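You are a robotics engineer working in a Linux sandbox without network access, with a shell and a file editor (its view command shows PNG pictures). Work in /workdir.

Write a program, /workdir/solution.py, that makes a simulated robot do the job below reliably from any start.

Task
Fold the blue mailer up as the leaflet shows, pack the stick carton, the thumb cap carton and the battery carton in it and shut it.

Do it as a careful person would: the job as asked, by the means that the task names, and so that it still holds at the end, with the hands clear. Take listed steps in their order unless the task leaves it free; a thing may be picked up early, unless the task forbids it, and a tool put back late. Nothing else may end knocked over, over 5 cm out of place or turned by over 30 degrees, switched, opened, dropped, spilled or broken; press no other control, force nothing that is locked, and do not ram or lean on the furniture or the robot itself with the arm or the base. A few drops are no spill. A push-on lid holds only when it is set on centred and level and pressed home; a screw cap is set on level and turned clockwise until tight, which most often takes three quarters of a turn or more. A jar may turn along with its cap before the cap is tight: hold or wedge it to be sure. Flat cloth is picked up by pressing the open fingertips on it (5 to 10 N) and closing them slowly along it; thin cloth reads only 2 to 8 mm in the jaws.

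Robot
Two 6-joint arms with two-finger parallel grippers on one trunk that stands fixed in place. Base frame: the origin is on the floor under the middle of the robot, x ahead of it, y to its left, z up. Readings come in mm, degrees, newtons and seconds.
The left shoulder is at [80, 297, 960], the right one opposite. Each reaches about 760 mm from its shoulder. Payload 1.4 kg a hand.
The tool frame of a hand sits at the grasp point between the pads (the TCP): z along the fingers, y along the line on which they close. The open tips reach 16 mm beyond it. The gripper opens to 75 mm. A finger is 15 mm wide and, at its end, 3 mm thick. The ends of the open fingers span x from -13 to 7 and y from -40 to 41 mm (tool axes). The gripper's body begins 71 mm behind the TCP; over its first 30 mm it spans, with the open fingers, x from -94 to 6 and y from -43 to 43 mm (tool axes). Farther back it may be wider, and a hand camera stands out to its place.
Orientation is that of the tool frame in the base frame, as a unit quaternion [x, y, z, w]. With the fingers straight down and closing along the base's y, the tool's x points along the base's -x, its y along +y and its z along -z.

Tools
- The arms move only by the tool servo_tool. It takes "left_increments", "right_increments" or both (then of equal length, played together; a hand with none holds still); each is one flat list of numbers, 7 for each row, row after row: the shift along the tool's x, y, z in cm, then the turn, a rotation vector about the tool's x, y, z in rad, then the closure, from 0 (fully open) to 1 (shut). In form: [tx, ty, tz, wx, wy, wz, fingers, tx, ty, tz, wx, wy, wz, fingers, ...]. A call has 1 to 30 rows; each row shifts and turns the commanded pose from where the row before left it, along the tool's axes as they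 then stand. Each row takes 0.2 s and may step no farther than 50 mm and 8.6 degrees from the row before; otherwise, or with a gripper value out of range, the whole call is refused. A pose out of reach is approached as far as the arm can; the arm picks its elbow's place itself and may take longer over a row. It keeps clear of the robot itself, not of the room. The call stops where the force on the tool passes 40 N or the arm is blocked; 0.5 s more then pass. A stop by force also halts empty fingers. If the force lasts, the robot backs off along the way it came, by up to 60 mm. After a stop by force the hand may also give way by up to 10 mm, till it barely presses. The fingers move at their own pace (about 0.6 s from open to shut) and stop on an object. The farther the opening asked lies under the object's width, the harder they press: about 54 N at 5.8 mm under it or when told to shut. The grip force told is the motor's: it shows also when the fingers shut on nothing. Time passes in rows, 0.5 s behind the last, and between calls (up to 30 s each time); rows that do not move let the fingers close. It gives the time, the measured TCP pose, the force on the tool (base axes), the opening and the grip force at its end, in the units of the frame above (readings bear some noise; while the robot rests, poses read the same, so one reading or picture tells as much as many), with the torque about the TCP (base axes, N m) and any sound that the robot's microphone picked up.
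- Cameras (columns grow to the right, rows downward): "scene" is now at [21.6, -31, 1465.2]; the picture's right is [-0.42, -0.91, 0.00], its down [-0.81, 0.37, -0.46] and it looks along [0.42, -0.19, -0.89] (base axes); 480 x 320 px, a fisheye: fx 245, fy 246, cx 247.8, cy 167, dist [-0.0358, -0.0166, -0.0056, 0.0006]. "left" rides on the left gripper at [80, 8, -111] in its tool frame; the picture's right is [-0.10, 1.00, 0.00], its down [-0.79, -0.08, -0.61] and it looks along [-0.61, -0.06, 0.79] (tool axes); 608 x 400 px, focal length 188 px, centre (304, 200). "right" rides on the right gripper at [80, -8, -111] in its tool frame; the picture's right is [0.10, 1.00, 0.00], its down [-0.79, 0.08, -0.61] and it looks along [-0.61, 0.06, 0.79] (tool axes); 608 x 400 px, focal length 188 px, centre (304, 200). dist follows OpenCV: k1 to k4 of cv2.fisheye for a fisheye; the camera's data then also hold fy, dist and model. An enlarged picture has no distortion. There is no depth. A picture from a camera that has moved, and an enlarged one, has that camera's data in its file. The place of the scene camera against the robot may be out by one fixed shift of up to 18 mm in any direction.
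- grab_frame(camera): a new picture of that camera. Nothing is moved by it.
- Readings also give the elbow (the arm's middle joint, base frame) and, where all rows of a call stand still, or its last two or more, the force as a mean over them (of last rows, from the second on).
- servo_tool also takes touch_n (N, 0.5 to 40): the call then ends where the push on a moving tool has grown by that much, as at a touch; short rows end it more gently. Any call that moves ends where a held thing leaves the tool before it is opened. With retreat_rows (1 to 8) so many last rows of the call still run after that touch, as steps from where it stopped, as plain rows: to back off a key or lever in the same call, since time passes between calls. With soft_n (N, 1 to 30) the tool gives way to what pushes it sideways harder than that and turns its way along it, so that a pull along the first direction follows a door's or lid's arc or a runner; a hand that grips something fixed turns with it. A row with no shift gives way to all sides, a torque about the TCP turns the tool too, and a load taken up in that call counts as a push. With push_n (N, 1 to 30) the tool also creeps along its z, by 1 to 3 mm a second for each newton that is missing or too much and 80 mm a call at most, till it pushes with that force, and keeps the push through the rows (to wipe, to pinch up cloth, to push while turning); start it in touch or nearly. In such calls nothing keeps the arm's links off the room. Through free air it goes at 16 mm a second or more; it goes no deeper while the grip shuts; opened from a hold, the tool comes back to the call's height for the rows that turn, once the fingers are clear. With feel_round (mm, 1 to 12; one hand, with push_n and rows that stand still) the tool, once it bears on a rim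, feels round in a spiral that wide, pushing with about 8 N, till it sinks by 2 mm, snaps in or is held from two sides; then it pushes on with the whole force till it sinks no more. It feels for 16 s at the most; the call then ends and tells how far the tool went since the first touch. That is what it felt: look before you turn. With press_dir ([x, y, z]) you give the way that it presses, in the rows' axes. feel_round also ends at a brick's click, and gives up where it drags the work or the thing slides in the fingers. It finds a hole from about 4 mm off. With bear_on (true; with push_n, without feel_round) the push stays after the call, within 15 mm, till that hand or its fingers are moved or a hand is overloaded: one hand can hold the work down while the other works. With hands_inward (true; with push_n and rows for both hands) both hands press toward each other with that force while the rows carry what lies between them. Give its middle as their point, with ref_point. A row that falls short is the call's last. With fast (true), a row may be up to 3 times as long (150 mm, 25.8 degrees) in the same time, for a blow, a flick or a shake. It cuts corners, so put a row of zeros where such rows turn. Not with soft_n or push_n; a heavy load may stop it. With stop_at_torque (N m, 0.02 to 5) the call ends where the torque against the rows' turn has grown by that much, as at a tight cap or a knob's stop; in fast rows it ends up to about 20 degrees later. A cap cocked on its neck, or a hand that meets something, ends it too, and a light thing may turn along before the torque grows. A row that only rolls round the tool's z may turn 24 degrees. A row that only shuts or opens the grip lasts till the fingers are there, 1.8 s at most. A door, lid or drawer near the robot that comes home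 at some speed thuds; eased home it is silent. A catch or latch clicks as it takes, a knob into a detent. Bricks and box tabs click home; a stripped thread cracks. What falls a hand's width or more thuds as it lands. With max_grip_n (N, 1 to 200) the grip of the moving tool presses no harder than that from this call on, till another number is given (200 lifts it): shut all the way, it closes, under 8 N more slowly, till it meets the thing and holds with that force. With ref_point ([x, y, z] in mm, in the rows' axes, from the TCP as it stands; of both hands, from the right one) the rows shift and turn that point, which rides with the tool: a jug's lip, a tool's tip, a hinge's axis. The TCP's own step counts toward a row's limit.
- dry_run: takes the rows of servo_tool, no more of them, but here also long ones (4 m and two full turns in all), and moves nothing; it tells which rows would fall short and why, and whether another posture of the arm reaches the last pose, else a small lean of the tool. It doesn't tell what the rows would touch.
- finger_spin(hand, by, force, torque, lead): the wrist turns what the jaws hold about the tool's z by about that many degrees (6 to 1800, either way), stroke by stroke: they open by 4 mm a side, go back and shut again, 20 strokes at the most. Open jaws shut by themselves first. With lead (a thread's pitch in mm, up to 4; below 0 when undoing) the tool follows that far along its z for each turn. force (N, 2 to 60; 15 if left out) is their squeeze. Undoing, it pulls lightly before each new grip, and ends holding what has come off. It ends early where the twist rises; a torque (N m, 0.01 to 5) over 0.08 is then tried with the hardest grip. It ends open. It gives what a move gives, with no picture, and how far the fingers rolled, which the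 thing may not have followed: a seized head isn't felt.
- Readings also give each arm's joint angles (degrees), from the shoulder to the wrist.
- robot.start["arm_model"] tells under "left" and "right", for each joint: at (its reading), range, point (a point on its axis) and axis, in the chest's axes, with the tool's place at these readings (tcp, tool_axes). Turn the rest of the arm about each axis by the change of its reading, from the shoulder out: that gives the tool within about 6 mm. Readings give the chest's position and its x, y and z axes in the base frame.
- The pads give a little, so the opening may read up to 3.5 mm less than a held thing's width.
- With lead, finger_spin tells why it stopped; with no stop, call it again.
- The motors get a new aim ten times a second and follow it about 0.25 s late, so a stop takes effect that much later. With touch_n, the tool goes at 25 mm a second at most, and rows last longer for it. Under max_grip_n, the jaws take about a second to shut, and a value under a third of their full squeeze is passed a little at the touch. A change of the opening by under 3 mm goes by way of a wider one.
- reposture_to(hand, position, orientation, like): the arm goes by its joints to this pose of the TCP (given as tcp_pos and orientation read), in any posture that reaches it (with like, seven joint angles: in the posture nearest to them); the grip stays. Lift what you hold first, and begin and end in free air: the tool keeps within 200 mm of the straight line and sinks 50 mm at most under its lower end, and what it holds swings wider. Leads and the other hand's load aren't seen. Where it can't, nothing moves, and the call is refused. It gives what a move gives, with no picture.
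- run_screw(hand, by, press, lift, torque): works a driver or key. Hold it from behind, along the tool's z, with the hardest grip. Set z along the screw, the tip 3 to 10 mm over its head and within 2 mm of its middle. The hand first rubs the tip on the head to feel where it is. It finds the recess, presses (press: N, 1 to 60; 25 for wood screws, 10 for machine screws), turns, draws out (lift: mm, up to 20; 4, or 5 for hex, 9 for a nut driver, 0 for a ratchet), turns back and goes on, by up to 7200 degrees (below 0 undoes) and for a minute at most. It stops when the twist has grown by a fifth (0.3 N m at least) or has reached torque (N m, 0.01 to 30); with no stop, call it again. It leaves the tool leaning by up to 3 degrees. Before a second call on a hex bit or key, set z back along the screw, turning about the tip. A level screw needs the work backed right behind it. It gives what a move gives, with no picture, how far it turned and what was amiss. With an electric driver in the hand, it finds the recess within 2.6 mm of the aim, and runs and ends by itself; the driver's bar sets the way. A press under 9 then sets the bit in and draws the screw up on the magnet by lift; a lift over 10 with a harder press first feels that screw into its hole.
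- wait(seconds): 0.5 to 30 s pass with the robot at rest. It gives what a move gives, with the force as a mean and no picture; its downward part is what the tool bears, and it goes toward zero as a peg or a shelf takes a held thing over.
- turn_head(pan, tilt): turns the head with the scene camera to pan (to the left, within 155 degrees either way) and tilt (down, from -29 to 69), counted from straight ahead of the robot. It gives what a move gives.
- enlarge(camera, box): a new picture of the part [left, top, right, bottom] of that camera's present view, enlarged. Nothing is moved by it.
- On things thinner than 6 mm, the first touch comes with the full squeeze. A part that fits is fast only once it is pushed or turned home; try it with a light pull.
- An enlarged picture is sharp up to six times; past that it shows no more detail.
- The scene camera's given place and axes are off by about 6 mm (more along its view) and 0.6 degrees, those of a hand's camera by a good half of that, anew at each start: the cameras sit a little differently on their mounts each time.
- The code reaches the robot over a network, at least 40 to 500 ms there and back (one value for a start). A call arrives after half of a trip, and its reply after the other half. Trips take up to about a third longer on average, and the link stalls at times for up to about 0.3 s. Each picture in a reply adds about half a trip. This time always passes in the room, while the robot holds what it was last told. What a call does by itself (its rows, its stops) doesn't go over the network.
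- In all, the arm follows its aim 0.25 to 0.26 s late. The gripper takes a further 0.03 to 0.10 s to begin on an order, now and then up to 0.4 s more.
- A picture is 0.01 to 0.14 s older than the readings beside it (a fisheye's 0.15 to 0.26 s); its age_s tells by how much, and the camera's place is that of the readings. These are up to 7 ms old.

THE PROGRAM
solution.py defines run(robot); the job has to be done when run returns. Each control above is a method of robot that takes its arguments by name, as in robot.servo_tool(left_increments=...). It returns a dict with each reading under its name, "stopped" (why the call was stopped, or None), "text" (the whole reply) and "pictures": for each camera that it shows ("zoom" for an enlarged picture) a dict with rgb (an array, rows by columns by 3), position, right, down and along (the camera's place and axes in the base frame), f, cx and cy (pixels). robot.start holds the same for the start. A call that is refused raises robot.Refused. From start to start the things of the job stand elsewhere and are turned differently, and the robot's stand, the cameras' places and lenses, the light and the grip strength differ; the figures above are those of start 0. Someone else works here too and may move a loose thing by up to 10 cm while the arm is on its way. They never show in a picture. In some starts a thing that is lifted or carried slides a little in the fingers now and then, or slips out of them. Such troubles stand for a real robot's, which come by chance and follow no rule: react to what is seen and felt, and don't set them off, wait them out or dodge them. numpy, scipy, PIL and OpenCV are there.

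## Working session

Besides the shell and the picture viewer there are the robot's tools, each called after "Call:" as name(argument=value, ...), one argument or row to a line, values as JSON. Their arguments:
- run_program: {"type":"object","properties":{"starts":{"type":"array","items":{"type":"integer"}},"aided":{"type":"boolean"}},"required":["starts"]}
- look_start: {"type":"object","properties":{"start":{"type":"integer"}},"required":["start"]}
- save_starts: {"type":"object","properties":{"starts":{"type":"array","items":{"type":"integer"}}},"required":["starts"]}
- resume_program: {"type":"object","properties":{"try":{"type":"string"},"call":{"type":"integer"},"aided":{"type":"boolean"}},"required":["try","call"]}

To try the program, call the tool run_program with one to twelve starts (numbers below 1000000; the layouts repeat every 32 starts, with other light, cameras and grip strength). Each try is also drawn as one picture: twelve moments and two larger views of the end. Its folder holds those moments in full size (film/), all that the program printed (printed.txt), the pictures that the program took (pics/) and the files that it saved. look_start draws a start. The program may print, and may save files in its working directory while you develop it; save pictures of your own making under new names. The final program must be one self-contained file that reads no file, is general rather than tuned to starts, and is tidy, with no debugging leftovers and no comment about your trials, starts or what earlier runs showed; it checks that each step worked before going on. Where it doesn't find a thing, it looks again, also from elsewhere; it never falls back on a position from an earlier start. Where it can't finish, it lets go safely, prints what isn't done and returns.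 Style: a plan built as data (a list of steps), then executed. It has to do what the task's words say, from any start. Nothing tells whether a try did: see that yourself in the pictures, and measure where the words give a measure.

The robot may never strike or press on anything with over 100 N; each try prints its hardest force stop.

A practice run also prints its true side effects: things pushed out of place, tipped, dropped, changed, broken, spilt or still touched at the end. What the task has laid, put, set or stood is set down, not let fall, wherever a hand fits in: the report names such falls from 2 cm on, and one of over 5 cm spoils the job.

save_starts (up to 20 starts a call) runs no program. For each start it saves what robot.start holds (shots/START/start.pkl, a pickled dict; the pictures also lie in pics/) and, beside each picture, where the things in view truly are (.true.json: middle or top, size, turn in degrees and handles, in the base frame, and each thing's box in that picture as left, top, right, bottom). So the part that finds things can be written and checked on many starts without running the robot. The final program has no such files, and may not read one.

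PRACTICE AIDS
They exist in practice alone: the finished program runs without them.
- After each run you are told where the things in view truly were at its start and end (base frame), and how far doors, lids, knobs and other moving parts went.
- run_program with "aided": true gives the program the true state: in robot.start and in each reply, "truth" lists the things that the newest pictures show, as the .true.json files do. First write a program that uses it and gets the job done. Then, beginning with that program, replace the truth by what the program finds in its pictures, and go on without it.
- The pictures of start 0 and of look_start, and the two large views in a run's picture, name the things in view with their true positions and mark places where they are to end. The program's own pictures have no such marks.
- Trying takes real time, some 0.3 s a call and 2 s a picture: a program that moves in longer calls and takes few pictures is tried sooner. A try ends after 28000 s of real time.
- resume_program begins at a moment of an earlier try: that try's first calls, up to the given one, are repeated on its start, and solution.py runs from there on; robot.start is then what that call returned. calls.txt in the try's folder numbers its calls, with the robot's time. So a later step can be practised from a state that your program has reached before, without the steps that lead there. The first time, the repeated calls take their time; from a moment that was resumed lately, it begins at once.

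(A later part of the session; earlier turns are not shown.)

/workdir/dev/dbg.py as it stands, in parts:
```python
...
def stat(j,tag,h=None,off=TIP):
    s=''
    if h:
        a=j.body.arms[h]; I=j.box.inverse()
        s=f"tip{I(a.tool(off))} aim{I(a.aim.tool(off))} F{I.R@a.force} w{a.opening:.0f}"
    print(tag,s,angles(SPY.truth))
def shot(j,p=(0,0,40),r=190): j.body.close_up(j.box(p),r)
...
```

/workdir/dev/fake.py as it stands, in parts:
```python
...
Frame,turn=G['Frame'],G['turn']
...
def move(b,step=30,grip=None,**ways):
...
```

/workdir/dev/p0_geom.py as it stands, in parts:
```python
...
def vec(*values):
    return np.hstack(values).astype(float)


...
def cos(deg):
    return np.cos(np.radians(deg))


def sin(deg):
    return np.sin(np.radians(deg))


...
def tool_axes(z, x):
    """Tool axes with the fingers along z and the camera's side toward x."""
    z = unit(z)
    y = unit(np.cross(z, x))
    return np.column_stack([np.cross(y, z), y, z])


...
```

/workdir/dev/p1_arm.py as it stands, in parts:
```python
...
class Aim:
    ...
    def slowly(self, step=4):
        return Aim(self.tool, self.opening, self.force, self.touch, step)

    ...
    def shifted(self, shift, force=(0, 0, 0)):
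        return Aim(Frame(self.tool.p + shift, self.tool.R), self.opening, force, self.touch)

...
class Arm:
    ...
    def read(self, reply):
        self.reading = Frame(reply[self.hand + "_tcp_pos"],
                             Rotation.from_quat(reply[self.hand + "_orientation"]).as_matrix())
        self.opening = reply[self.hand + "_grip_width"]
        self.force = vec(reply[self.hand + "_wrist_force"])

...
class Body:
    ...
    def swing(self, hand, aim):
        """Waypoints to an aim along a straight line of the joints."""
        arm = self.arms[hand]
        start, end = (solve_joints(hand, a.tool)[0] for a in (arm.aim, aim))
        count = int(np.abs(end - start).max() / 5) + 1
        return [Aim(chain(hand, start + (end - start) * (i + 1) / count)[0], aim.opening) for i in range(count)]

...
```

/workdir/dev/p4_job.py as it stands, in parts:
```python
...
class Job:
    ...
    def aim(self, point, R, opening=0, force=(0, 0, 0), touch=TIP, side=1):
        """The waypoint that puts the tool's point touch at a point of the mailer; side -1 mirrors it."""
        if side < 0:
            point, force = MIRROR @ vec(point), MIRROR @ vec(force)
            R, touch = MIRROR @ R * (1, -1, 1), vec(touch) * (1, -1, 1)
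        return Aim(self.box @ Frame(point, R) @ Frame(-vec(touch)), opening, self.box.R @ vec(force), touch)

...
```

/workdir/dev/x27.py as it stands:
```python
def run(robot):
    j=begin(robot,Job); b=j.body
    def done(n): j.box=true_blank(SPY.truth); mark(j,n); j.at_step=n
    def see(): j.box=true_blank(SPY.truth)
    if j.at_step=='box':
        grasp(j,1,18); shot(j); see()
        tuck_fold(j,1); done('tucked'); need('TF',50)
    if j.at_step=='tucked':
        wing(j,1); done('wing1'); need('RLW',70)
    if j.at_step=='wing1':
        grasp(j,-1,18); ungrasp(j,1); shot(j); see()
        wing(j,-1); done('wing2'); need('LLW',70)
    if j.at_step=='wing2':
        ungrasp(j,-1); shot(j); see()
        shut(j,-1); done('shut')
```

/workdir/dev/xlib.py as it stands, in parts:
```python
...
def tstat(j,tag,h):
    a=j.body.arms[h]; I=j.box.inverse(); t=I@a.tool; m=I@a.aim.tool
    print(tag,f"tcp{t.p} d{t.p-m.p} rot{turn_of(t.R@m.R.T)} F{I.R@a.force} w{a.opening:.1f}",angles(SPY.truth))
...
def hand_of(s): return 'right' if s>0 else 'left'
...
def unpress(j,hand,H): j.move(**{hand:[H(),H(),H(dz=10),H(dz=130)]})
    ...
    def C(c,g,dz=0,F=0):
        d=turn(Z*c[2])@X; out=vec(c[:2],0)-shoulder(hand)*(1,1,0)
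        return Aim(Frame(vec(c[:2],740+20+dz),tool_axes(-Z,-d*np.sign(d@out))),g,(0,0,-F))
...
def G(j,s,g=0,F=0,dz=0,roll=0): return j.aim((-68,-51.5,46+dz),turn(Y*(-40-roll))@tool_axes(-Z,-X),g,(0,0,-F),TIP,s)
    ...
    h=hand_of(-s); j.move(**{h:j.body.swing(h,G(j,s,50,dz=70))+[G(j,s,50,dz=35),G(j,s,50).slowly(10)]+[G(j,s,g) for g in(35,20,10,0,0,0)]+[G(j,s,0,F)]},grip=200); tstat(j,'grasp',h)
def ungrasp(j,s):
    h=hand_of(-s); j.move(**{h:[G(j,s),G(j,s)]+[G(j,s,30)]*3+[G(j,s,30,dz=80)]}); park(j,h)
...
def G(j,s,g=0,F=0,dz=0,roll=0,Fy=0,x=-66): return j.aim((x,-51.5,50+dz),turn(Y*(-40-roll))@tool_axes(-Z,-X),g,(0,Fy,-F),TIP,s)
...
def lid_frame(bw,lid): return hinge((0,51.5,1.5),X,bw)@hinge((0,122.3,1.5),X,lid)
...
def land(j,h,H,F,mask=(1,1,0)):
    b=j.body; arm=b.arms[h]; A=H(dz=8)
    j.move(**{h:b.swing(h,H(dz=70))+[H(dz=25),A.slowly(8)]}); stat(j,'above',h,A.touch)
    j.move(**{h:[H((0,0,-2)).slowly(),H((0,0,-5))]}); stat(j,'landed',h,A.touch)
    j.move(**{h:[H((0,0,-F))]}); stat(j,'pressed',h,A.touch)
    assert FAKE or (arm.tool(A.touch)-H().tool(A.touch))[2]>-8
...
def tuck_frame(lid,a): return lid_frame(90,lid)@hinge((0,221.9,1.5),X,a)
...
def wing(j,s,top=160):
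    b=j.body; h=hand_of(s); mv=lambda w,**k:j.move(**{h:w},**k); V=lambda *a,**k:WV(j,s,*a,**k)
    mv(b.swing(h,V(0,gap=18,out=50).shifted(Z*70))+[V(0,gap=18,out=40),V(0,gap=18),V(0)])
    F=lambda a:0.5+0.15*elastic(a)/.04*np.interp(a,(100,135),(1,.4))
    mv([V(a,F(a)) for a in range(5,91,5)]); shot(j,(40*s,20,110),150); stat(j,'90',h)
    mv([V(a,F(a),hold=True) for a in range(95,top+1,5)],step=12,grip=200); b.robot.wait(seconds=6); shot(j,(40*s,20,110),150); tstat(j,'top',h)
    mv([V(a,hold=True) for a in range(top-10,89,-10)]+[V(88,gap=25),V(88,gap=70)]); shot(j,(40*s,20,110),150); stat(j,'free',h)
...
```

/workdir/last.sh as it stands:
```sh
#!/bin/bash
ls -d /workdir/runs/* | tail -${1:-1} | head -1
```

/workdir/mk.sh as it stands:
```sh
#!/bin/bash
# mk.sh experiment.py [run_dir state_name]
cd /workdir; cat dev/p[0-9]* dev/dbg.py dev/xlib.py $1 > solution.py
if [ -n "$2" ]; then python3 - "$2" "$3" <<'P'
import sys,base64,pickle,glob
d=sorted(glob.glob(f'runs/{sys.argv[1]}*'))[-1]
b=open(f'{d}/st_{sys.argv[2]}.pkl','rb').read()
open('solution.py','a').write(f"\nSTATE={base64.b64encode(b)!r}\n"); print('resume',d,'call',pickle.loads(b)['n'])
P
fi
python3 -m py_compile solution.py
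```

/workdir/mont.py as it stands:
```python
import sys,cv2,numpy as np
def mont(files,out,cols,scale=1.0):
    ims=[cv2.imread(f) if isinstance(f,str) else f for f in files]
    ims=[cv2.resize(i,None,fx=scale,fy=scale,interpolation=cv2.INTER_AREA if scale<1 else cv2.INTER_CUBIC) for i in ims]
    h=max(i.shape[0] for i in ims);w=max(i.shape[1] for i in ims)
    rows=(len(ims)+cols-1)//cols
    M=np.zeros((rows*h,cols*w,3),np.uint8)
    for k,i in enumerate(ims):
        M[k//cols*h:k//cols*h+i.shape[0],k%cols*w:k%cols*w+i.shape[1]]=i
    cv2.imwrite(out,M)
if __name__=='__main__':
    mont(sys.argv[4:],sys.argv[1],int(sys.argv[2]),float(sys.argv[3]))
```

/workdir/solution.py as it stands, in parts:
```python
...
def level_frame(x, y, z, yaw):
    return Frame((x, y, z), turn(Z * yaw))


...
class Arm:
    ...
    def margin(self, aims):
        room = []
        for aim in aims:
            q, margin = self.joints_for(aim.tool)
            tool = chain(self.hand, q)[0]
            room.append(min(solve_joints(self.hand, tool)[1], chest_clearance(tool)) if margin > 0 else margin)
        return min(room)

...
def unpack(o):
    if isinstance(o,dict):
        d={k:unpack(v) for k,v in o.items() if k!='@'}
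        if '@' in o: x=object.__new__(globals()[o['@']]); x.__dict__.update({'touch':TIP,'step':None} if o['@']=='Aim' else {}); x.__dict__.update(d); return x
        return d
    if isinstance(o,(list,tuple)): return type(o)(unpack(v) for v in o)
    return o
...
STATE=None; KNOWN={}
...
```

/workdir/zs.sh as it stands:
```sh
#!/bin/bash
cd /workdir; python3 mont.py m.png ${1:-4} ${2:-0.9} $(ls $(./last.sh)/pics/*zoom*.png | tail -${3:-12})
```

```bash
cd /workdir && cat >> dev/xlib.py <<'E'
def G2(j,s,g=0,F=0,dz=0): return G(j,s,g,F,dz+4,roll=13)
def grasp2(j,s,F=18):
    h=hand_of(-s); j.move(**{h:j.body.swing(h,G2(j,s,36,dz=50).shifted(j.box.R@X*-30*s))+[G2(j,s,36,dz=30),G2(j,s,36).slowly(10)]+[G2(j,s,g) for g in(25,10,0,0,0)]+[G2(j,s,0,F)]},grip=200); tstat(j,'grasp',h)
def ungrasp2(j,s):
    h=hand_of(-s); j.move(**{h:[G2(j,s),G2(j,s)]+[G2(j,s,22)]*3+[G2(j,s,22,dz=35).shifted(j.box.R@vec(-25*s,0,0)),G2(j,s,22,dz=60).shifted(j.box.R@vec(-100*s,0,0))]})
def WV(j,s,a,F=0,gap=0,out=0,hold=False):
    u=vec(cos(a),-sin(a),0); n=vec(sin(a),cos(a),0)
    p=vec(76.7,51.5,103)+np.interp(a,(90,150),(38,34))*u+(np.interp(a,(0,30,90,120),(9,4,1.5,1.5))+gap)*n+out*X
    g=min(56,np.interp(a,(90,115),(70,53.5))-p[1]) if hold else np.interp(a,(20,80),(10,56))
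    R=turn(Z*np.interp(a,(0,110),(-8,-3)))@turn(Y*64)@tool_axes(-Z,X)
    return j.aim(p,R,g,-F*n,(0,-np.sign(R[1,1])*g/2,16),s)
def CV(j,s,l,a,g=None,F=0,up=0,on='tuck',tilt=None,r=66):
    front=tuck_frame(l,a)((0,221.9+40,0)); rear=lid_frame(90,l)((0,122.3+r,0)); d=rear-front
    t=np.degrees(np.arctan2(d[2],d[1])) if tilt is None else tilt
    R=turn(X*t)@turn(Y*30)@tool_axes(-Z,X); g=np.linalg.norm(d) if g is None else g; sg=np.sign(R[1,1])
    return j.aim((front if on=='tuck' else rear)+vec(22,0,up),R,g,(0,0,-F),(7,sg*g/2*(-1 if on=='tuck' else 1),16),s)
E
sed -i 's/grasp(j,\(-\?1\),18)/grasp2(j,\1)/; s/ungrasp(j/ungrasp2(j/' dev/x27.py
./mk.sh dev/x27.py 069 box && python3 dev/fake.py 2>&1 | grep -E '!!|##|Error|line' | head -40
```

```text
resume runs/069_start11 call 177
   !! arms 24 mm at row 22 balls [8, 19]
   !! arms 21 mm at row 4 balls [8, 8]
## tucked {'lm': 36, 'lc': 97, 'rm': 5, 'rc': 45}
## wing1 {'rm': 23, 'rc': 94}
## wing2 {'rm': 27, 'rc': 83, 'lm': 23, 'lc': 99}
## shut {'rm': 33, 'rc': 91, 'lm': 16, 'lc': 97}
```

Call:
resume_program(
  try="069_start11",
  call=177,
  aided=true,
)

```text
start 11: the program ran to its end; ended at 633 s after 44 calls; force stops 0; side effects: none; picture: runs/075_start11/film.png
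truly, at the start (base frame, mm): blue mailer middle [407.0, 59.0, 741.0], turned -83.0 degrees; stick carton middle [381.0, -243.0, 748.0], turned 163.0 degrees; blue mailer inside top [411.0, 59.0, 743.0], turned -83.0 degrees; thumb cap carton middle [583.0, -174.0, 748.0], turned 2.0 degrees; battery carton middle [354.0, -139.0, 748.0], turned -106.0 degrees; blue mailer front wall middle [321.0, 48.0, 741.0], turned to 0.0 degrees (shut 90.0, open 0.0); blue mailer right front ear middle [336.0, -59.0, 741.0], turned to -0.0 degrees (shut 90.0, open 0.0); blue mailer left front ear middle [308.0, 155.0, 741.0], turned to -0.0 degrees (shut 90.0, open 0.0); blue mailer right inner wall middle [432.0, -140.0, 741.0], turned to -0.0 degrees (shut 90.0, open 0.0); blue mailer right wall top middle [428.0, -103.0, 741.0], turned to -0.0 degrees (shut 90.0, open 0.0); blue mailer right outer wall middle [423.0, -64.0, 741.0], turned to -0.0 degrees (shut 90.0, open 0.0); blue mailer left outer wall middle [391.0, 182.0, 741.0], turned to -0.0 degrees (shut 90.0, open 0.0); blue mailer left wall top middle [386.0, 220.0, 741.0], turned to -0.0 degrees (shut 90.0, open 0.0); blue mailer back wall middle [493.0, 70.0, 741.0], turned to -0.0 degrees (shut 90.0, open 0.0); blue mailer right back ear middle [505.0, -37.0, 741.0], turned to 0.0 degrees (shut 90.0, open 0.0); blue mailer left inner wall middle [381.0, 258.0, 741.0], turned to -0.0 degrees (shut 90.0, open 0.0)
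truly, at the end (base frame, mm): blue mailer middle [364.0, -27.0, 741.0], turned -75.0 degrees; stick carton middle [393.0, -212.0, 748.0], turned -179.0 degrees; blue mailer inside top [367.0, -26.0, 743.0], turned -75.0 degrees; thumb cap carton middle [583.0, -174.0, 748.0], turned 2.0 degrees; blue mailer right lid wing middle [397.0, -95.0, 856.0], turned to 95.0 degrees (shut 90.0, open 0.0); blue mailer right wall top middle [385.0, -109.0, 813.0], turned to 85.1 degrees (shut 90.0, open 0.0); blue mailer tuck flap middle [364.0, -27.0, 917.0], turned to 66.8 degrees (shut 90.0, open 0.0); blue mailer left lid wing middle [360.0, 49.0, 856.0], turned to 95.9 degrees (shut 90.0, open 0.0); blue mailer right front ear middle [358.0, -116.0, 775.0], turned to 89.5 degrees (shut 90.0, open 0.0); blue mailer right outer wall middle [386.0, -112.0, 777.0], turned to 89.6 degrees (shut 90.0, open 0.0); blue mailer right inner wall middle [384.0, -105.0, 778.0], turned to 94.3 degrees (shut 90.0, open 0.0); blue mailer lid middle [403.0, -16.0, 862.0], turned to 9.8 degrees (shut 90.0, open 0.0); blue mailer left wall top middle [342.0, 56.0, 812.0], turned to 91.6 degrees (shut 90.0, open 0.0); blue mailer front wall middle [314.0, -39.0, 777.0], turned to 90.7 degrees (shut 90.0, open 0.0); blue mailer left inner wall middle [343.0, 52.0, 778.0], turned to 87.8 degrees (shut 90.0, open 0.0); blue mailer left outer wall middle [341.0, 59.0, 777.0], turned to 89.6 degrees (shut 90.0, open 0.0)
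truly, parts that move: blue mailer front wall turns from 90 (shut) to 0 (open) degrees: 0 at the start, 0 to 90.9 on the way, 90.7 at the end; blue mailer right front ear turns from 90 (shut) to 0 (open) degrees: -0 at the start, -0 to 89.5 on the way, 89.5 at the end; blue mailer left front ear turns from 90 (shut) to 0 (open) degrees: -0 at the start, -0 to 89.8 on the way, 89.5 at the end; blue mailer right inner wall turns from 90 (shut) to 0 (open) degrees: -0 at the start, -0 to 99 on the way, 94.3 at the end; blue mailer right wall top turns from 90 (shut) to 0 (open) degrees: -0 at the start, -0 to 85.2 on the way, 85.1 at the end; blue mailer right outer wall turns from 90 (shut) to 0 (open) degrees: -0 at the start, -0 to 89.7 on the way, 89.6 at the end; blue mailer left outer wall turns from 90 (shut) to 0 (open) degrees: -0 at the start, -0 to 89.6 on the way, 89.6 at the end; blue mailer left wall top turns from 90 (shut) to 0 (open) degrees: -0 at the start, -0 to 91.8 on the way, 91.6 at the end
 LWT=91 RBE=89 RIW=99 RLW=100 ROW=90 RWT=80
top tcp[ 64.5  53.5 110.8] d[4.5 8.2 0.8] rot[ 1.  -0.7 -1.4] F[ 2.6 -1.8  1.9] w18.6 M(405,27,742) -90 t0 FW=90 LBE=89 LFE=89 LIW=88 LOW=90 LWT=91 Lid=2 RBE=89 RIW=99 RLW=163 RWT=80
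free tip[151.5  44.3 103. ] aim[151.5  44.  103. ] F[-1.1 -3.  -0.3] w56 M(405,26,742) -90 t1 FW=90 LBE=89 LFE=89 LIW=88 LOW=90 LWT=91 RBE=89 RIW=99 RLW=96 ROW=90 RWT=80
## wing1 call 194 M(405,26,742) -90 t1 FW=90 LBE=89 LFE=89 LIW=88 LOW=90 LWT=91 RBE=89 RIW=99 RLW=96 ROW=90 RWT=80
grasp tcp[ 73.1 -54.6  67. ] d[-5.7 -3.1  3.3] rot[-0.7  1.3  0.2] F[ 3.5 -2.7 23.7] w2.3 M(406,26,742) -90 t0 FW=90 LBE=89 LFE=89 LIW=88 LOW=90 LWT=92 RBE=89 RFE=90 RIW=94 ROW=90 RWT=85
90 tip[-75.5  38.5 103.2] aim[-80.1  41.4 103. ] F[-2.6 -0.5  0.3] w56 M(406,27,742) -89 t0 FW=91 LIW=88 LLW=99 LOW=90 LWT=92 Lid=1 RFE=89 RIW=94 RLW=95 ROW=90 RWT=85
top tcp[-63.5  50.1 110.8] d[-3.5  4.9  0.8] rot[1.4 0.2 0.7] F[-3.5 -4.4 -0.9] w17.5 M(407,27,742) -90 t0 FW=90 LIW=88 LLW=163 LOW=90 LWT=92 Lid=-1 RFE=90 RIW=94 RLW=95 ROW=90 RWT=85
free tip[-151.7   41.9  101.1] aim[-151.5   44.   103. ] F[ 1.  -1.6  0.4] w56 M(407,27,742) -89 t0 FW=91 LFE=90 LIW=88 LLW=96 LOW=90 LWT=92 RFE=90 RIW=94 RLW=95 ROW=90 RWT=85
## wing2 call 205 M(407,27,742) -89 t0 FW=91 LFE=90 LIW=88 LLW=96 LOW=90 LWT=92 RFE=90 RIW=94 RLW=95 ROW=90 RWT=85
at tip[-14.4  49.9 193.5] aim[-15.9  51.9 193.5] F[1.2 2.9 1.8] w75 M(409,-17,741) -91 t0 FW=91 LIW=88 LLW=96 LWT=92 Lid=1 RFE=90 RIW=94 RLW=95 ROW=90 RWT=85 TF=73
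45 tip[-16.6 -13.8 123.6] aim[-15.9 -16.9 126.6] F[0.9 2.  1. ] w75 M(389,-20,741) -84 t0 LIW=88 LLW=96 LOW=90 LWT=92 Lid=3 RFE=90 RIW=94 RLW=95 ROW=90 RWT=85 TF=72
squeezed tcp[-24.2 -28.2 124.3] d[-0.2 -8.1 -5.1] rot[-1.8 -0.  -0.2] F[1.2 1.5 0.3] w62.7 M(383,-22,742) -84 t0 LFE=90 LIW=88 LLW=97 LOW=90 LWT=92 Lid=17 RFE=90 RLW=95 ROW=90 RWT=85 TF=75
in tcp[-22.9 -36.1 108.8] d[ 1.  -3.6 -0.1] rot[-0.7 -0.3 -0.1] F[ 0.3 -0.   4. ] w62.3 M(388,-22,742) -84 t0 LFE=90 LIW=88 LLW=98 LOW=90 LWT=92 Lid=33 RFE=90 RLW=95 ROW=90 RWT=85 TF=76
shut tip[-17.7 -37.6  81.7] aim[-15.9 -52.   77.3] F[-4.1 -1.  18.4] w75 M(369,-28,748) -76 t7 LFE=90 LIW=88 LLW=96 LOW=90 LWT=92 Lid=20 RFE=90 RIW=94 RLW=95 ROW=90 RWT=85
end tip[-18.1 -50.6 174.9] aim[-15.9 -52.  177.3] F[-0.9  0.1 -1.4] w75 M(364,-27,741) -75 t0 FW=91 LIW=88 LLW=96 LWT=92 Lid=10 RFE=90 RIW=94 RLW=95 ROW=90 RWT=85 TF=67
## shut call 221 M(364,-27,741) -75 t0 FW=91 LIW=88 LLW=96 LWT=92 Lid=10 RFE=90 RIW=94 RLW=95 ROW=90 RWT=85 TF=67
```

```bash
cd /workdir && head -12 runs/075_start11/printed.txt | cut -c1-220; ./zs.sh 4 0.75 16
```

```text
grasp tcp[-73.1 -49.8  69.1] d[5.7 1.7 5.4] rot[ 1.  -1.5 -0.4] F[-3.8 -0.7 25.2] w2.3 M(401,27,742) -91 t1 BW=91 FW=91 LFE=90 LIW=88 LLW=-1 LOW=90 LWT=92 RFE=90 RLW=-1 RWT=80
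pinch tcp[ 46.4  51.3 213.6] d[ 0.4  0.  -5.2] rot[-0.7 -0.6 -0.2] F[0.1 1.1 2. ] w2.3 M(402,27,742) -91 t0 BW=90 FW=90 LFE=90 LIW=88 LLW=-1 LOW=90 LWT=91 Lid=-2 RLW=-1 RWT=80 TF=1
bent tcp[ 44.2  73.  156.4] d[3.4 3.6 8.3] rot[ 1.4  0.7 -1. ] F[ 3.4 -3.4  5.2] w2.3 M(404,27,741) -90 t0 BW=83 FW=90 LBE=89 LFE=89 LIW=89 LOW=90 LWT=90 Lid=-25 RLW=-1 RWT=80 TF=121
back tcp[ 45.7 -11.8 178.6] d[3.1 8.3 1.3] rot[ 0.2  0.3 -1.7] F[-4.2  7.7 -1. ] w2.3 M(403,26,742) -91 t1 FW=90 LBE=89 LFE=89 LIW=89 LLW=-1 LOW=90 LWT=90 Lid=12 RLW=-1 RWT=80 TF=68
free tcp[ 56.1 -44.8 206.1] d[-1.   1.   1.6] rot[ 0.1  0.2 -0.3] F[-1.6  1.  -1.4] w30.0 M(403,26,742) -91 t1 BW=89 FW=90 LFE=89 LIW=89 LLW=-1 LOW=90 LWT=90 Lid=1 RLW=-1 RWT=80 TF=64
## tucked call 186 M(403,26,742) -91 t1 BW=89 FW=90 LFE=89 LIW=89 LLW=-1 LOW=90 LWT=90 Lid=1 RLW=-1 RWT=80 TF=64
90 tip[ 75.3  39.4 104. ] aim[ 80.1  41.4 103. ] F[ 1.2 -3.7  0.5] w56 M(404,26,742) -91 t1 FW=90 LBE=89 LFE=89 LIW=88 LOW=90 LWT=91 RBE=89 RIW=99 RLW=100 ROW=90 RWT=80
top tcp[ 64.5  53.5 110.8] d[4.5 8.2 0.8] rot[ 1.  -0.7 -1.4] F[ 2.6 -1.8  1.9] w18.6 M(405,27,742) -90 t0 FW=90 LBE=89 LFE=89 LIW=88 LOW=90 LWT=91 Lid=2 RBE=89 RIW=99 RLW=163 RWT=80
free tip[151.5  44.3 103. ] aim[151.5  44.  103. ] F[-1.1 -3.  -0.3] w56 M(405,26,742) -90 t1 FW=90 LBE=89 LFE=89 LIW=88 LOW=90 LWT=91 RBE=89 RIW=99 RLW=96 ROW=90 RWT=80
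## wing1 call 194 M(405,26,742) -90 t1 FW=90 LBE=89 LFE=89 LIW=88 LOW=90 LWT=91 RBE=89 RIW=99 RLW=96 ROW=90 RWT=80
grasp tcp[ 73.1 -54.6  67. ] d[-5.7 -3.1  3.3] rot[-0.7  1.3  0.2] F[ 3.5 -2.7 23.7] w2.3 M(406,26,742) -90 t0 FW=90 LBE=89 LFE=89 LIW=88 LOW=90 LWT=92 RBE=89 RFE=90 RIW=94 ROW=90 RWT=85
90 tip[-75.5  38.5 103.2] aim[-80.1  41.4 103. ] F[-2.6 -0.5  0.3] w56 M(406,27,742) -89 t0 FW=91 LIW=88 LLW=99 LOW=90 LWT=92 Lid=1 RFE=89 RIW=94 RLW=95 ROW=90 RWT=85
```

View /workdir/m.png

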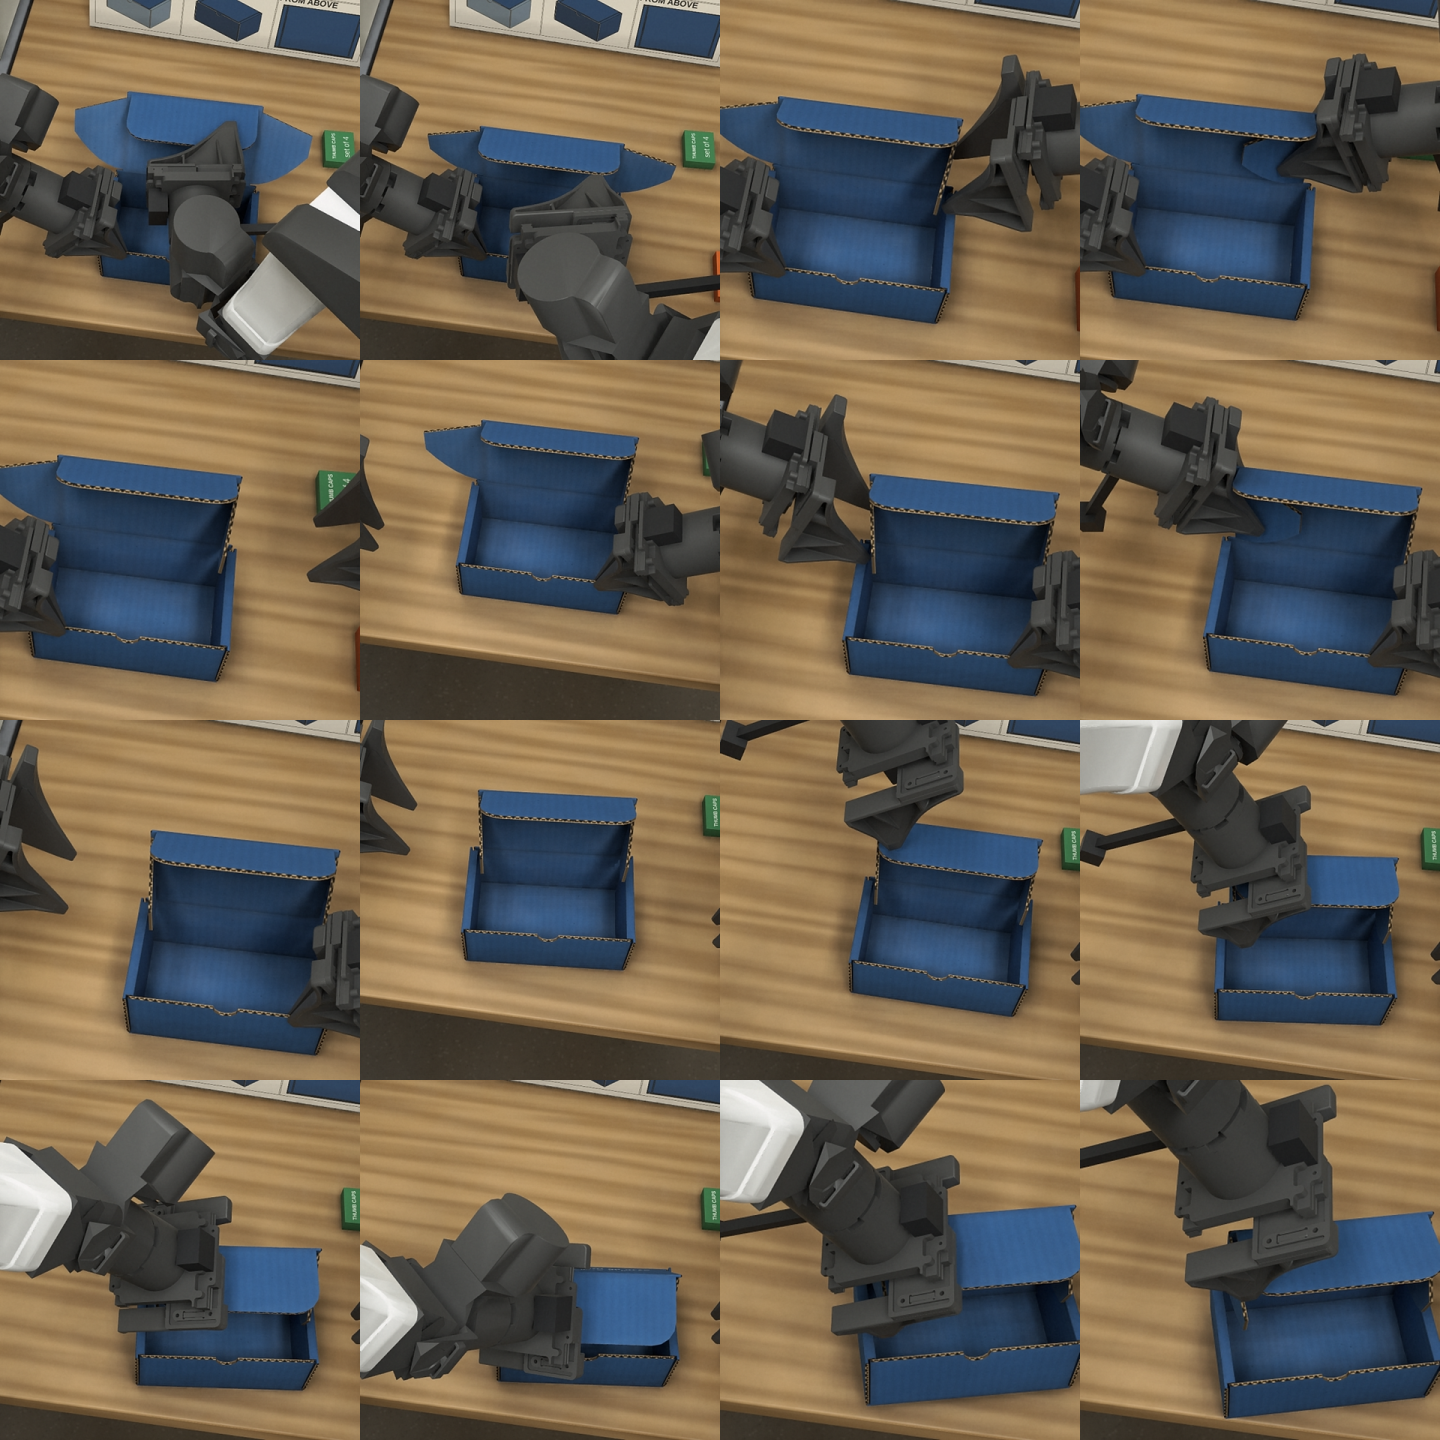

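```bash
cd /workdir && cat >> dev/xlib.py <<'E'
def CV(j,s,l,a,g=None,F=0,up=0,on='mid',tilt=None,r=66,P=0):
    front=tuck_frame(l,a)((0,221.9+40,0)); rear=lid_frame(90,l)((0,122.3+r,0)); d=rear-front
    t=np.degrees(np.arctan2(d[2],d[1])) if tilt is None else tilt
    R=turn(X*t)@turn(Y*np.interp(t,(-55,0),(62,32)))@tool_axes(-Z,X); g=np.linalg.norm(d) if g is None else g; sg=np.sign(R[1,1]); way=turn(X*t)@Z
    return j.aim(((front+rear)/2 if on=='mid' else rear)+15*X+up*way,R,g,-F*way-P*vec(0,cos(l),sin(l)),(7,0 if on=='mid' else sg*g/2,16),s)
def shut(j,s):
    b=j.body; h=hand_of(s); o=hand_of(-s); mv=lambda w,**k:j.move(**{h:w},**k); C=lambda *a,**k:CV(j,s,*a,**k); l0=KNOWN.get('Lid',0); a0=KNOWN.get('TF',70)
    mv(b.swing(h,C(l0,a0,75,up=45).shifted(j.box.R@X*60*s))+[C(l0,a0,75,up=35),C(l0,a0,75).slowly(8),C(l0,a0)]); shot(j,(0,0,110),170); tstat(j,'at',h)
    mv([C(l,a,F=1.5,P=1) for l,a in zip(np.linspace(l0,40,10),np.linspace(a0+4,100,10))],step=12); shot(j,(0,0,110),170); tstat(j,'40',h)
    mv([C(42,a,F=1.5,P=1) for a in np.linspace(104,120,5)]+[C(42,120,F=1.5,P=1)]*2,step=12); shot(j,(0,0,110),170); tstat(j,'squeezed',h)
    mv([C(l,120,F=1.5,P=1.5) for l in range(45,61,3)],step=12); shot(j,(0,0,110),170); tstat(j,'in',h)
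    mv([C(62,105,g,3,on='lid',tilt=t) for g,t in((55,18),(65,8),(75,0))]); shot(j,(0,0,110),170); tstat(j,'open',h)
    mv([C(l,100,75,5,on='lid',tilt=0).slowly(6) for l in range(66,91,4)]+[C(90,90,75,14,on='lid',tilt=0)]*3); shot(j,(0,0,70),150); stat(j,'shut',h)
    b.robot.wait(seconds=10)
    mv([C(90,90,75,on='lid',tilt=0),C(90,90,75,up=100,on='lid',tilt=0)]); b.robot.wait(seconds=5); shot(j,(0,0,70),150); stat(j,'end',h)
    unpress(j,o,HT(j,-s)); b.robot.wait(seconds=20); shot(j,(0,0,70),150); stat(j,'end',h)
def HT(j,s,t=24): return lambda F=(0,0,0),dz=0: j.aim((83+dz*.4,-22,74+dz),turn(Y*t)@turn(X*22)@tool_axes(-Z,-Y),0,F,(7,0,16),s)
E
python3 - <<'E'
s=open('/workdir/dev/x27.py').read()
s=s[:s.index("        ungrasp2(j,-1); shot")]+"""        land(j,'left',HT(j,-1),20); ungrasp2(j,-1); shot(j); done('held')
    if j.at_step=='held':
        shut(j,1); done('shut')
"""
open('/workdir/dev/x27.py','w').write(s)
E
./mk.sh dev/x27.py 075 wing2 && python3 dev/fake.py 2>&1 | grep -E '!!|##|Error|line' | head -40
```

```text
resume runs/075_start11 call 205
## held {'lm': 27, 'lc': 41, 'rm': 33, 'rc': 99}
   !! right margin 2 chest 256 at [123.   34.8 172.5] q [ 10.  53.  58.  86.  25. -71.]
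   !! right margin -2 chest 257 at [119.5  36.6 174.7] q [ 11.  56.  54.  90.  25. -71.]
   !! right margin -5 chest 257 at [116.2  37.8 176.8] q [ 11.  59.  49.  93.  24. -70.]
   !! right margin -9 chest 257 at [112.9  38.3 178.8] q [ 11.  61.  45.  97.  23. -70.]
   !! right margin -12 chest 255 at [109.8  38.1 180.6] q [ 11.  63.  41. 100.  23. -69.]
   !! right margin -16 chest 254 at [106.9  37.3 182.3] q [ 12.  66.  38. 104.  22. -69.]
   !! right margin -19 chest 251 at [104.1  35.7 183.9] q [ 12.  68.  34. 107.  21. -69.]
   !! right margin -22 chest 248 at [101.5  33.5 185.4] q [ 12.  69.  32. 110.  21. -68.]
   !! right margin -24 chest 244 at [ 99.   30.6 186.7] q [ 12.  71.  30. 112.  20. -68.]
   !! right margin -26 chest 240 at [ 96.8  27.  188. ] q [ 13.  71.  30. 114.  19. -68.]
   !! right margin -28 chest 245 at [ 73.   42.1 189.7] q [ 15.  78.  16. 116.  18. -62.]
   !! right margin -22 chest 247 at [ 49.2  57.1 191.4] q [ 17.  77.  16. 110.  17. -56.]
   !! right margin -17 chest 248 at [ 25.4  72.1 193.1] q [ 19.  77.  16. 105.  16. -51.]
   !! right margin -16 chest 247 at [ 25.4  66.7 188.7] q [ 19.  78.  16. 104.  16. -50.]
   !! right margin -15 chest 247 at [ 25.4  61.2 184.4] q [ 19.  78.  16. 103.  16. -50.]
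   !! right margin -14 chest 248 at [ 25.4  55.7 180.1] q [ 20.  78.  16. 102.  16. -49.]
   !! right margin -13 chest 248 at [ 25.4  50.2 175.7] q [ 20.  79.  16. 101.  16. -48.]
   !! right margin -12 chest 248 at [ 25.4  44.7 171.4] q [ 20.  79.  16. 100.  16. -48.]
   !! right margin -12 chest 248 at [ 25.4  44.7 171.4] q [ 20.  79.  16. 100.  16. -48.]
   !! right margin -13 chest 251 at [ 25.1  44.  170.6] q [ 21.  78.  15. 101.  19. -49.]
   !! right margin -10 chest 254 at [ 24.7  40.2 170. ] q [ 22.  76.  18.  98.  21. -49.]
   !! right margin -3 chest 254 at [ 24.2  36.3 169.4] q [ 22.  69.  31.  91.  24. -49.]
   !! right margin 3 chest 250 at [ 23.8  32.5 168.5] q [ 23.  64.  38.  85.  26. -49.]
## shut {'rm': -28, 'rc': 99, 'lm': 46, 'lc': 51}
```

```bash
cd /workdir && cat > /tmp/s1.py <<'E'
exec(open('/workdir/solution.py').read())
d=pickle.loads(base64.b64decode(STATE)); j=unpack(d['job'])
def A(s,t,lam,yaw,x=15):
    R=turn(Z*yaw)@turn(X*t)@turn(Y*lam)@tool_axes(-Z,X)
    return j.aim((x,40,165),R,0,side=s)
for bx,by in ((395,20),(430,10)):
    j.box=level_frame(bx,by,740,-90)
    for t in (-55,-45,-35,-20,0,25):
      for yaw in (0,-12,-25):
        print(bx,t,yaw,*[[round(j.body.arms[hand_of(s)].margin([A(s,t,lam,yaw,30)])) for lam in (30,45,60,70,80,90,100)] for s in (1,-1)])
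E
python3 /tmp/s1.py
```

```text
395 -55 0 [-43, -36, -22, 7, 4, 10, -9] [-43, -39, -33, -1, 4, 8, -14]
395 -55 -12 [-33, -21, 12, 11, 15, 7, -10] [-36, -27, 15, 11, 14, 10, -12]
395 -55 -25 [-20, 20, 18, 22, 22, 1, -13] [-24, 21, 18, 21, 27, 4, -15]
395 -45 0 [-33, -26, 6, 10, 6, 10, -14] [-35, -30, -7, 12, 6, 9, -20]
395 -45 -12 [-24, 8, 17, 15, 17, 7, -12] [-27, -1, 19, 15, 15, 10, -15]
395 -45 -25 [3, 27, 24, 26, 26, 2, -15] [-4, 29, 24, 25, 29, 5, -17]
395 -35 0 [-24, -10, 20, 12, 8, 11, -18] [-27, -16, 10, 15, 8, 9, -25]
395 -35 -12 [-16, 22, 22, 19, 19, 8, -15] [-19, 15, 23, 19, 18, 10, -19]
395 -35 -25 [15, 34, 30, 31, 29, 3, -17] [10, 35, 30, 29, 32, 5, -19]
395 -20 0 [-2, 23, 25, 17, 11, 11, -25] [-2, 15, 27, 18, 11, 9, -33]
395 -20 -12 [16, 40, 30, 25, 23, 7, -19] [13, 35, 30, 24, 21, 10, -23]
395 -20 -25 [29, 45, 40, 38, 31, 3, -19] [28, 46, 39, 36, 35, 5, -22]
395 0 0 [36, 46, 32, 23, 15, 10, -32] [32, 45, 32, 23, 14, 9, -43]
395 0 -12 [43, 53, 41, 34, 28, 6, -23] [40, 53, 40, 32, 26, 8, -28]
395 0 -25 [49, 62, 53, 43, 29, 2, -21] [46, 62, 52, 43, 33, 4, -24]
395 25 0 [67, 59, 42, 30, 20, 6, -40] [60, 57, 40, 29, 18, 8, -55]
395 25 -12 [69, 56, 45, 40, 29, 3, -25] [65, 53, 44, 39, 32, 5, -31]
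395 25 -25 [69, 55, 42, 35, 22, -1, -21] [68, 52, 39, 33, 25, 0, -25]
430 -55 0 [-58, -40, -30, -4, 3, 8, -6] [-60, -43, -32, -20, 5, 9, -7]
430 -55 -12 [-42, -24, 12, 10, 13, 12, -5] [-45, -26, 12, 11, 14, 16, -5]
430 -55 -25 [-22, 13, 17, 20, 27, 6, -8] [-24, 9, 18, 21, 28, 10, -8]
430 -45 0 [-46, -29, -19, 10, 5, 8, -11] [-48, -30, -21, 7, 6, 9, -12]
430 -45 -12 [-31, -14, 17, 13, 15, 12, -8] [-33, -16, 19, 15, 16, 16, -8]
430 -45 -25 [-14, 22, 22, 24, 29, 7, -10] [-15, 18, 24, 25, 30, 10, -10]
430 -35 0 [-32, -20, 8, 12, 6, 8, -16] [-34, -21, -1, 15, 8, 9, -17]
430 -35 -12 [-18, 7, 21, 17, 17, 12, -11] [-19, 3, 24, 19, 18, 16, -12]
430 -35 -25 [-3, 31, 28, 28, 31, 7, -12] [-8, 28, 30, 29, 32, 11, -12]
430 -20 0 [-14, 8, 24, 16, 9, 8, -23] [-14, 4, 25, 18, 11, 9, -25]
430 -20 -12 [3, 27, 29, 23, 20, 12, -15] [-1, 24, 30, 25, 21, 15, -16]
430 -20 -25 [16, 44, 38, 35, 35, 7, -14] [15, 43, 39, 36, 36, 10, -15]
430 0 0 [24, 41, 30, 21, 13, 9, -31] [23, 39, 32, 23, 14, 10, -35]
430 0 -12 [32, 51, 39, 31, 25, 10, -19] [31, 53, 40, 32, 26, 14, -20]
430 0 -25 [38, 60, 51, 45, 33, 6, -17] [38, 61, 52, 46, 37, 9, -17]
430 25 0 [63, 56, 39, 28, 17, 9, -41] [59, 56, 40, 29, 18, 10, -46]
430 25 -12 [70, 62, 52, 41, 32, 7, -22] [67, 62, 52, 42, 32, 10, -23]
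430 25 -25 [66, 61, 48, 41, 26, 3, -17] [66, 61, 48, 42, 29, 6, -18]
```

```bash
cd /workdir && cat >> dev/xlib.py <<'E'
def CV(j,s,l,a,g=None,F=0,up=0,on='mid',tilt=None,r=68,P=0):
    front=tuck_frame(l,a)((0,221.9+40,0)); rear=lid_frame(90,l)((0,122.3+r,0)); d=rear-front
    t=np.degrees(np.arctan2(d[2],d[1])) if tilt is None else tilt
    R=turn(Z*np.interp(t,(-50,-10),(-15,0)))@turn(X*t)@turn(Y*np.interp(t,(-50,-20,10),(65,54,36)))@tool_axes(-Z,X); g=np.linalg.norm(d) if g is None else g; sg=np.sign(R[1,1]); way=turn(X*t)@Z
    return j.aim(((front+rear)/2 if on=='mid' else rear)+20*X+up*way,R,g,-F*way-P*vec(0,cos(l),sin(l)),(7,0 if on=='mid' else sg*g/2,16),s)
E
sed -i 's/C(l0,a0,75,up=45).shifted(j.box.R@X\*60\*s))+\[C(l0,a0,75,up=35),/C(l0,a0,75,up=10).shifted(j.box.R@X*100*s))+[C(l0,a0,75,up=14).shifted(j.box.R@X*50*s),C(l0,a0,75,up=8),/' dev/xlib.py
./mk.sh dev/x27.py 075 wing2 && python3 dev/fake.py 2>&1 | grep -E '!!|##|Error|line' | head -40
```

```text
resume runs/075_start11 call 205
## held {'lm': 27, 'lc': 41, 'rm': 33, 'rc': 99}
## shut {'rm': 11, 'rc': 97, 'lm': 46, 'lc': 51}
```

Call:
resume_program(
  try="075_start11",
  call=205,
  aided=true,
)

```text
start 11: the program ran to its end; ended at 672 s after 26 calls; force stops 0; side effects: none; picture: runs/076_start11/film.png
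truly, at the start (base frame, mm): blue mailer middle [407.0, 59.0, 741.0], turned -83.0 degrees; stick carton middle [381.0, -243.0, 748.0], turned 163.0 degrees; blue mailer inside top [411.0, 59.0, 743.0], turned -83.0 degrees; thumb cap carton middle [583.0, -174.0, 748.0], turned 2.0 degrees; battery carton middle [354.0, -139.0, 748.0], turned -106.0 degrees; blue mailer front wall middle [321.0, 48.0, 741.0], turned to 0.0 degrees (shut 90.0, open 0.0); blue mailer right front ear middle [336.0, -59.0, 741.0], turned to -0.0 degrees (shut 90.0, open 0.0); blue mailer left front ear middle [308.0, 155.0, 741.0], turned to -0.0 degrees (shut 90.0, open 0.0); blue mailer right inner wall middle [432.0, -140.0, 741.0], turned to -0.0 degrees (shut 90.0, open 0.0); blue mailer right wall top middle [428.0, -103.0, 741.0], turned to -0.0 degrees (shut 90.0, open 0.0); blue mailer right outer wall middle [423.0, -64.0, 741.0], turned to -0.0 degrees (shut 90.0, open 0.0); blue mailer left outer wall middle [391.0, 182.0, 741.0], turned to -0.0 degrees (shut 90.0, open 0.0); blue mailer left wall top middle [386.0, 220.0, 741.0], turned to -0.0 degrees (shut 90.0, open 0.0); blue mailer back wall middle [493.0, 70.0, 741.0], turned to -0.0 degrees (shut 90.0, open 0.0); blue mailer right back ear middle [505.0, -37.0, 741.0], turned to 0.0 degrees (shut 90.0, open 0.0); blue mailer left inner wall middle [381.0, 258.0, 741.0], turned to -0.0 degrees (shut 90.0, open 0.0)
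truly, at the end (base frame, mm): blue mailer middle [411.0, 25.0, 741.0], turned -90.0 degrees; stick carton middle [393.0, -212.0, 748.0], turned -179.0 degrees; blue mailer inside top [415.0, 25.0, 743.0], turned -90.0 degrees; thumb cap carton middle [583.0, -174.0, 748.0], turned 2.0 degrees; battery carton middle [499.0, -279.0, 748.0], turned 178.0 degrees; blue mailer lid middle [411.0, 25.0, 810.0], turned to 91.3 degrees (shut 90.0, open 0.0); blue mailer right wall top middle [412.0, -61.0, 813.0], turned to 85.1 degrees (shut 90.0, open 0.0); blue mailer front wall middle [356.0, 24.0, 776.0], turned to 84.1 degrees (shut 90.0, open 0.0); blue mailer tuck flap middle [362.0, 24.0, 776.0], turned to 88.2 degrees (shut 90.0, open 0.0); blue mailer left wall top middle [410.0, 110.0, 812.0], turned to 91.7 degrees (shut 90.0, open 0.0); blue mailer right lid wing middle [414.0, -50.0, 784.0], turned to 95.2 degrees (shut 90.0, open 0.0); blue mailer right front ear middle [379.0, -61.0, 778.0], turned to 89.5 degrees (shut 90.0, open 0.0); blue mailer right inner wall middle [412.0, -57.0, 778.0], turned to 94.3 degrees (shut 90.0, open 0.0); blue mailer right outer wall middle [412.0, -64.0, 777.0], turned to 89.6 degrees (shut 90.0, open 0.0); blue mailer left lid wing middle [412.0, 99.0, 784.0], turned to 95.9 degrees (shut 90.0, open 0.0); blue mailer back wall middle [462.0, 25.0, 777.0], turned to 91.1 degrees (shut 90.0, open 0.0)
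truly, parts that move: blue mailer front wall turns from 90 (shut) to 0 (open) degrees: 0 at the start, 0 to 90.9 on the way, 84.1 at the end; blue mailer right front ear turns from 90 (shut) to 0 (open) degrees: -0 at the start, -0 to 89.5 on the way, 89.5 at the end; blue mailer left front ear turns from 90 (shut) to 0 (open) degrees: -0 at the start, -0 to 90.6 on the way, 90.6 at the end; blue mailer right inner wall turns from 90 (shut) to 0 (open) degrees: -0 at the start, -0 to 99 on the way, 94.3 at the end; blue mailer right wall top turns from 90 (shut) to 0 (open) degrees: -0 at the start, -0 to 85.2 on the way, 85.1 at the end; blue mailer right outer wall turns from 90 (shut) to 0 (open) degrees: -0 at the start, -0 to 89.7 on the way, 89.6 at the end; blue mailer left outer wall turns from 90 (shut) to 0 (open) degrees: -0 at the start, -0 to 90.4 on the way, 90.2 at the end; blue mailer left wall top turns from 90 (shut) to 0 (open) degrees: -0 at the start, -0 to 91.8 on the way, 91.7 at the end
 LFE=90 LIW=88 LLW=96 LOW=90 LWT=92 RFE=89 RIW=94 RLW=95 ROW=90 RWT=85
landed tip[-86.4 -25.7  72.3] aim[-83. -22.  74.] F[-1.9 -1.3  9.1] w0 M(407,27,741) -89 t0 FW=91 LFE=90 LIW=88 LLW=96 LOW=90 LWT=92 RFE=89 RIW=94 RLW=95 ROW=90 RWT=85
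pressed tip[-88.2 -27.9  68.5] aim[-83. -22.  74.] F[-3.5 -3.4 24.3] w0 M(407,27,741) -89 t0 FW=91 LFE=90 LIW=88 LLW=96 LOW=90 LWT=92 RFE=89 RIW=94 RLW=95 ROW=90 RWT=85
## held call 210 M(408,24,741) -90 t0 BW=88 FW=91 LFE=90 LIW=88 LLW=96 LOW=90 LWT=92 Lid=1 RFE=90 RLW=95 RWT=85
at tcp[ 32.1  38.5 171.2] d[-1.6 -0.6 -0.7] rot[-0.4 -0.  -0.2] F[0.5 2.  0.3] w61.2 M(408,24,741) -90 t0 BW=88 FW=91 LFE=90 LIW=88 LLW=96 LOW=90 LWT=92 Lid=2 RLW=95 RWT=85 TF=73
40 tcp[ 25.  -15.1 140.2] d[0.8 2.4 1.3] rot[ 0.1 -0.4 -0.7] F[-0.5  2.2  3.4] w48.3 M(408,24,741) -90 t0 FW=91 LFE=90 LIW=88 LLW=96 LOW=90 LWT=92 Lid=33 RIW=94 RLW=95 RWT=85 TF=109
   >> stopped in row 8 (right hand): the held thing left the tool; the commanded pose is now the measured one
STOPPED stopped in row 8 (right hand): the held thing left the tool; the commanded pose is now the measured one
   >> stopped in row 2 (right hand): the held thing left the tool; the commanded pose is now the measured one
STOPPED stopped in row 2 (right hand): the held thing left the tool; the commanded pose is now the measured one
squeezed tcp[ 24.4 -22.6 128. ] d[ 0.6 -5.1 -4. ] rot[-1.5 -0.4 -0. ] F[0.3 1.7 3.3] w39.1 M(411,25,741) -89 t0 FW=91 LFE=90 LIW=88 LLW=96 LOW=90 LWT=92 Lid=46 RIW=94 RLW=95 RWT=85 TF=115
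in tcp[ 24.4 -36.2 103.6] d[ 0.7 -3.7 -4.2] rot[-1.1 -0.4  0.1] F[-0.  -0.2  3.5] w39.1 M(411,25,741) -89 t0 FW=91 LFE=90 LIW=88 LLW=96 LOW=90 LWT=92 Lid=62 RFE=90 RLW=95 RWT=85 TF=114
open tcp[ 26.5 -38.3 119.5] d[ 1.   7.1 -2.6] rot[ 1.6 -0.4 -0.8] F[ 0.9 -0.3  1.3] w74.9 M(411,25,741) -89 t0 FW=88 LFE=90 LIW=88 LLW=96 LOW=90 LWT=92 Lid=57 RFE=90 RLW=95 RWT=85 TF=108
shut tip[ 19.3 -49.8  70. ] aim[ 14.8 -54.   78.5] F[ 1.  -0.  14.1] w75 M(411,25,741) -89 t0 FW=84 LFE=90 LIW=88 LLW=96 LOW=90 LWT=92 Lid=92 RFE=90 RLW=95 RWT=85 TF=88
end tip[ 17.4 -51.1 176.6] aim[ 14.8 -54.  178.5] F[ 1.  -0.2 -2.8] w75 M(411,25,741) -90 t0 BW=91 FW=84 LFE=91 LIW=88 LLW=96 LOW=90 LWT=92 Lid=91 RLW=95 RWT=85 TF=88
end tip[ 17.  -50.7 177.6] aim[ 14.8 -54.  178.5] F[ 0.3 -1.  -1.5] w75 M(411,25,741) -90 t0 BW=91 FW=84 LLW=96 LWT=92 Lid=91 RFE=90 RIW=94 RLW=95 ROW=90 RWT=85 TF=88
## shut call 231 M(411,25,741) -90 t0 BW=91 FW=84 LLW=96 LWT=92 Lid=91 RFE=90 RIW=94 RLW=95 ROW=90 RWT=85 TF=88
```

```bash
cd /workdir && ./zs.sh 4 0.75 8
```

```text
(no output)
```

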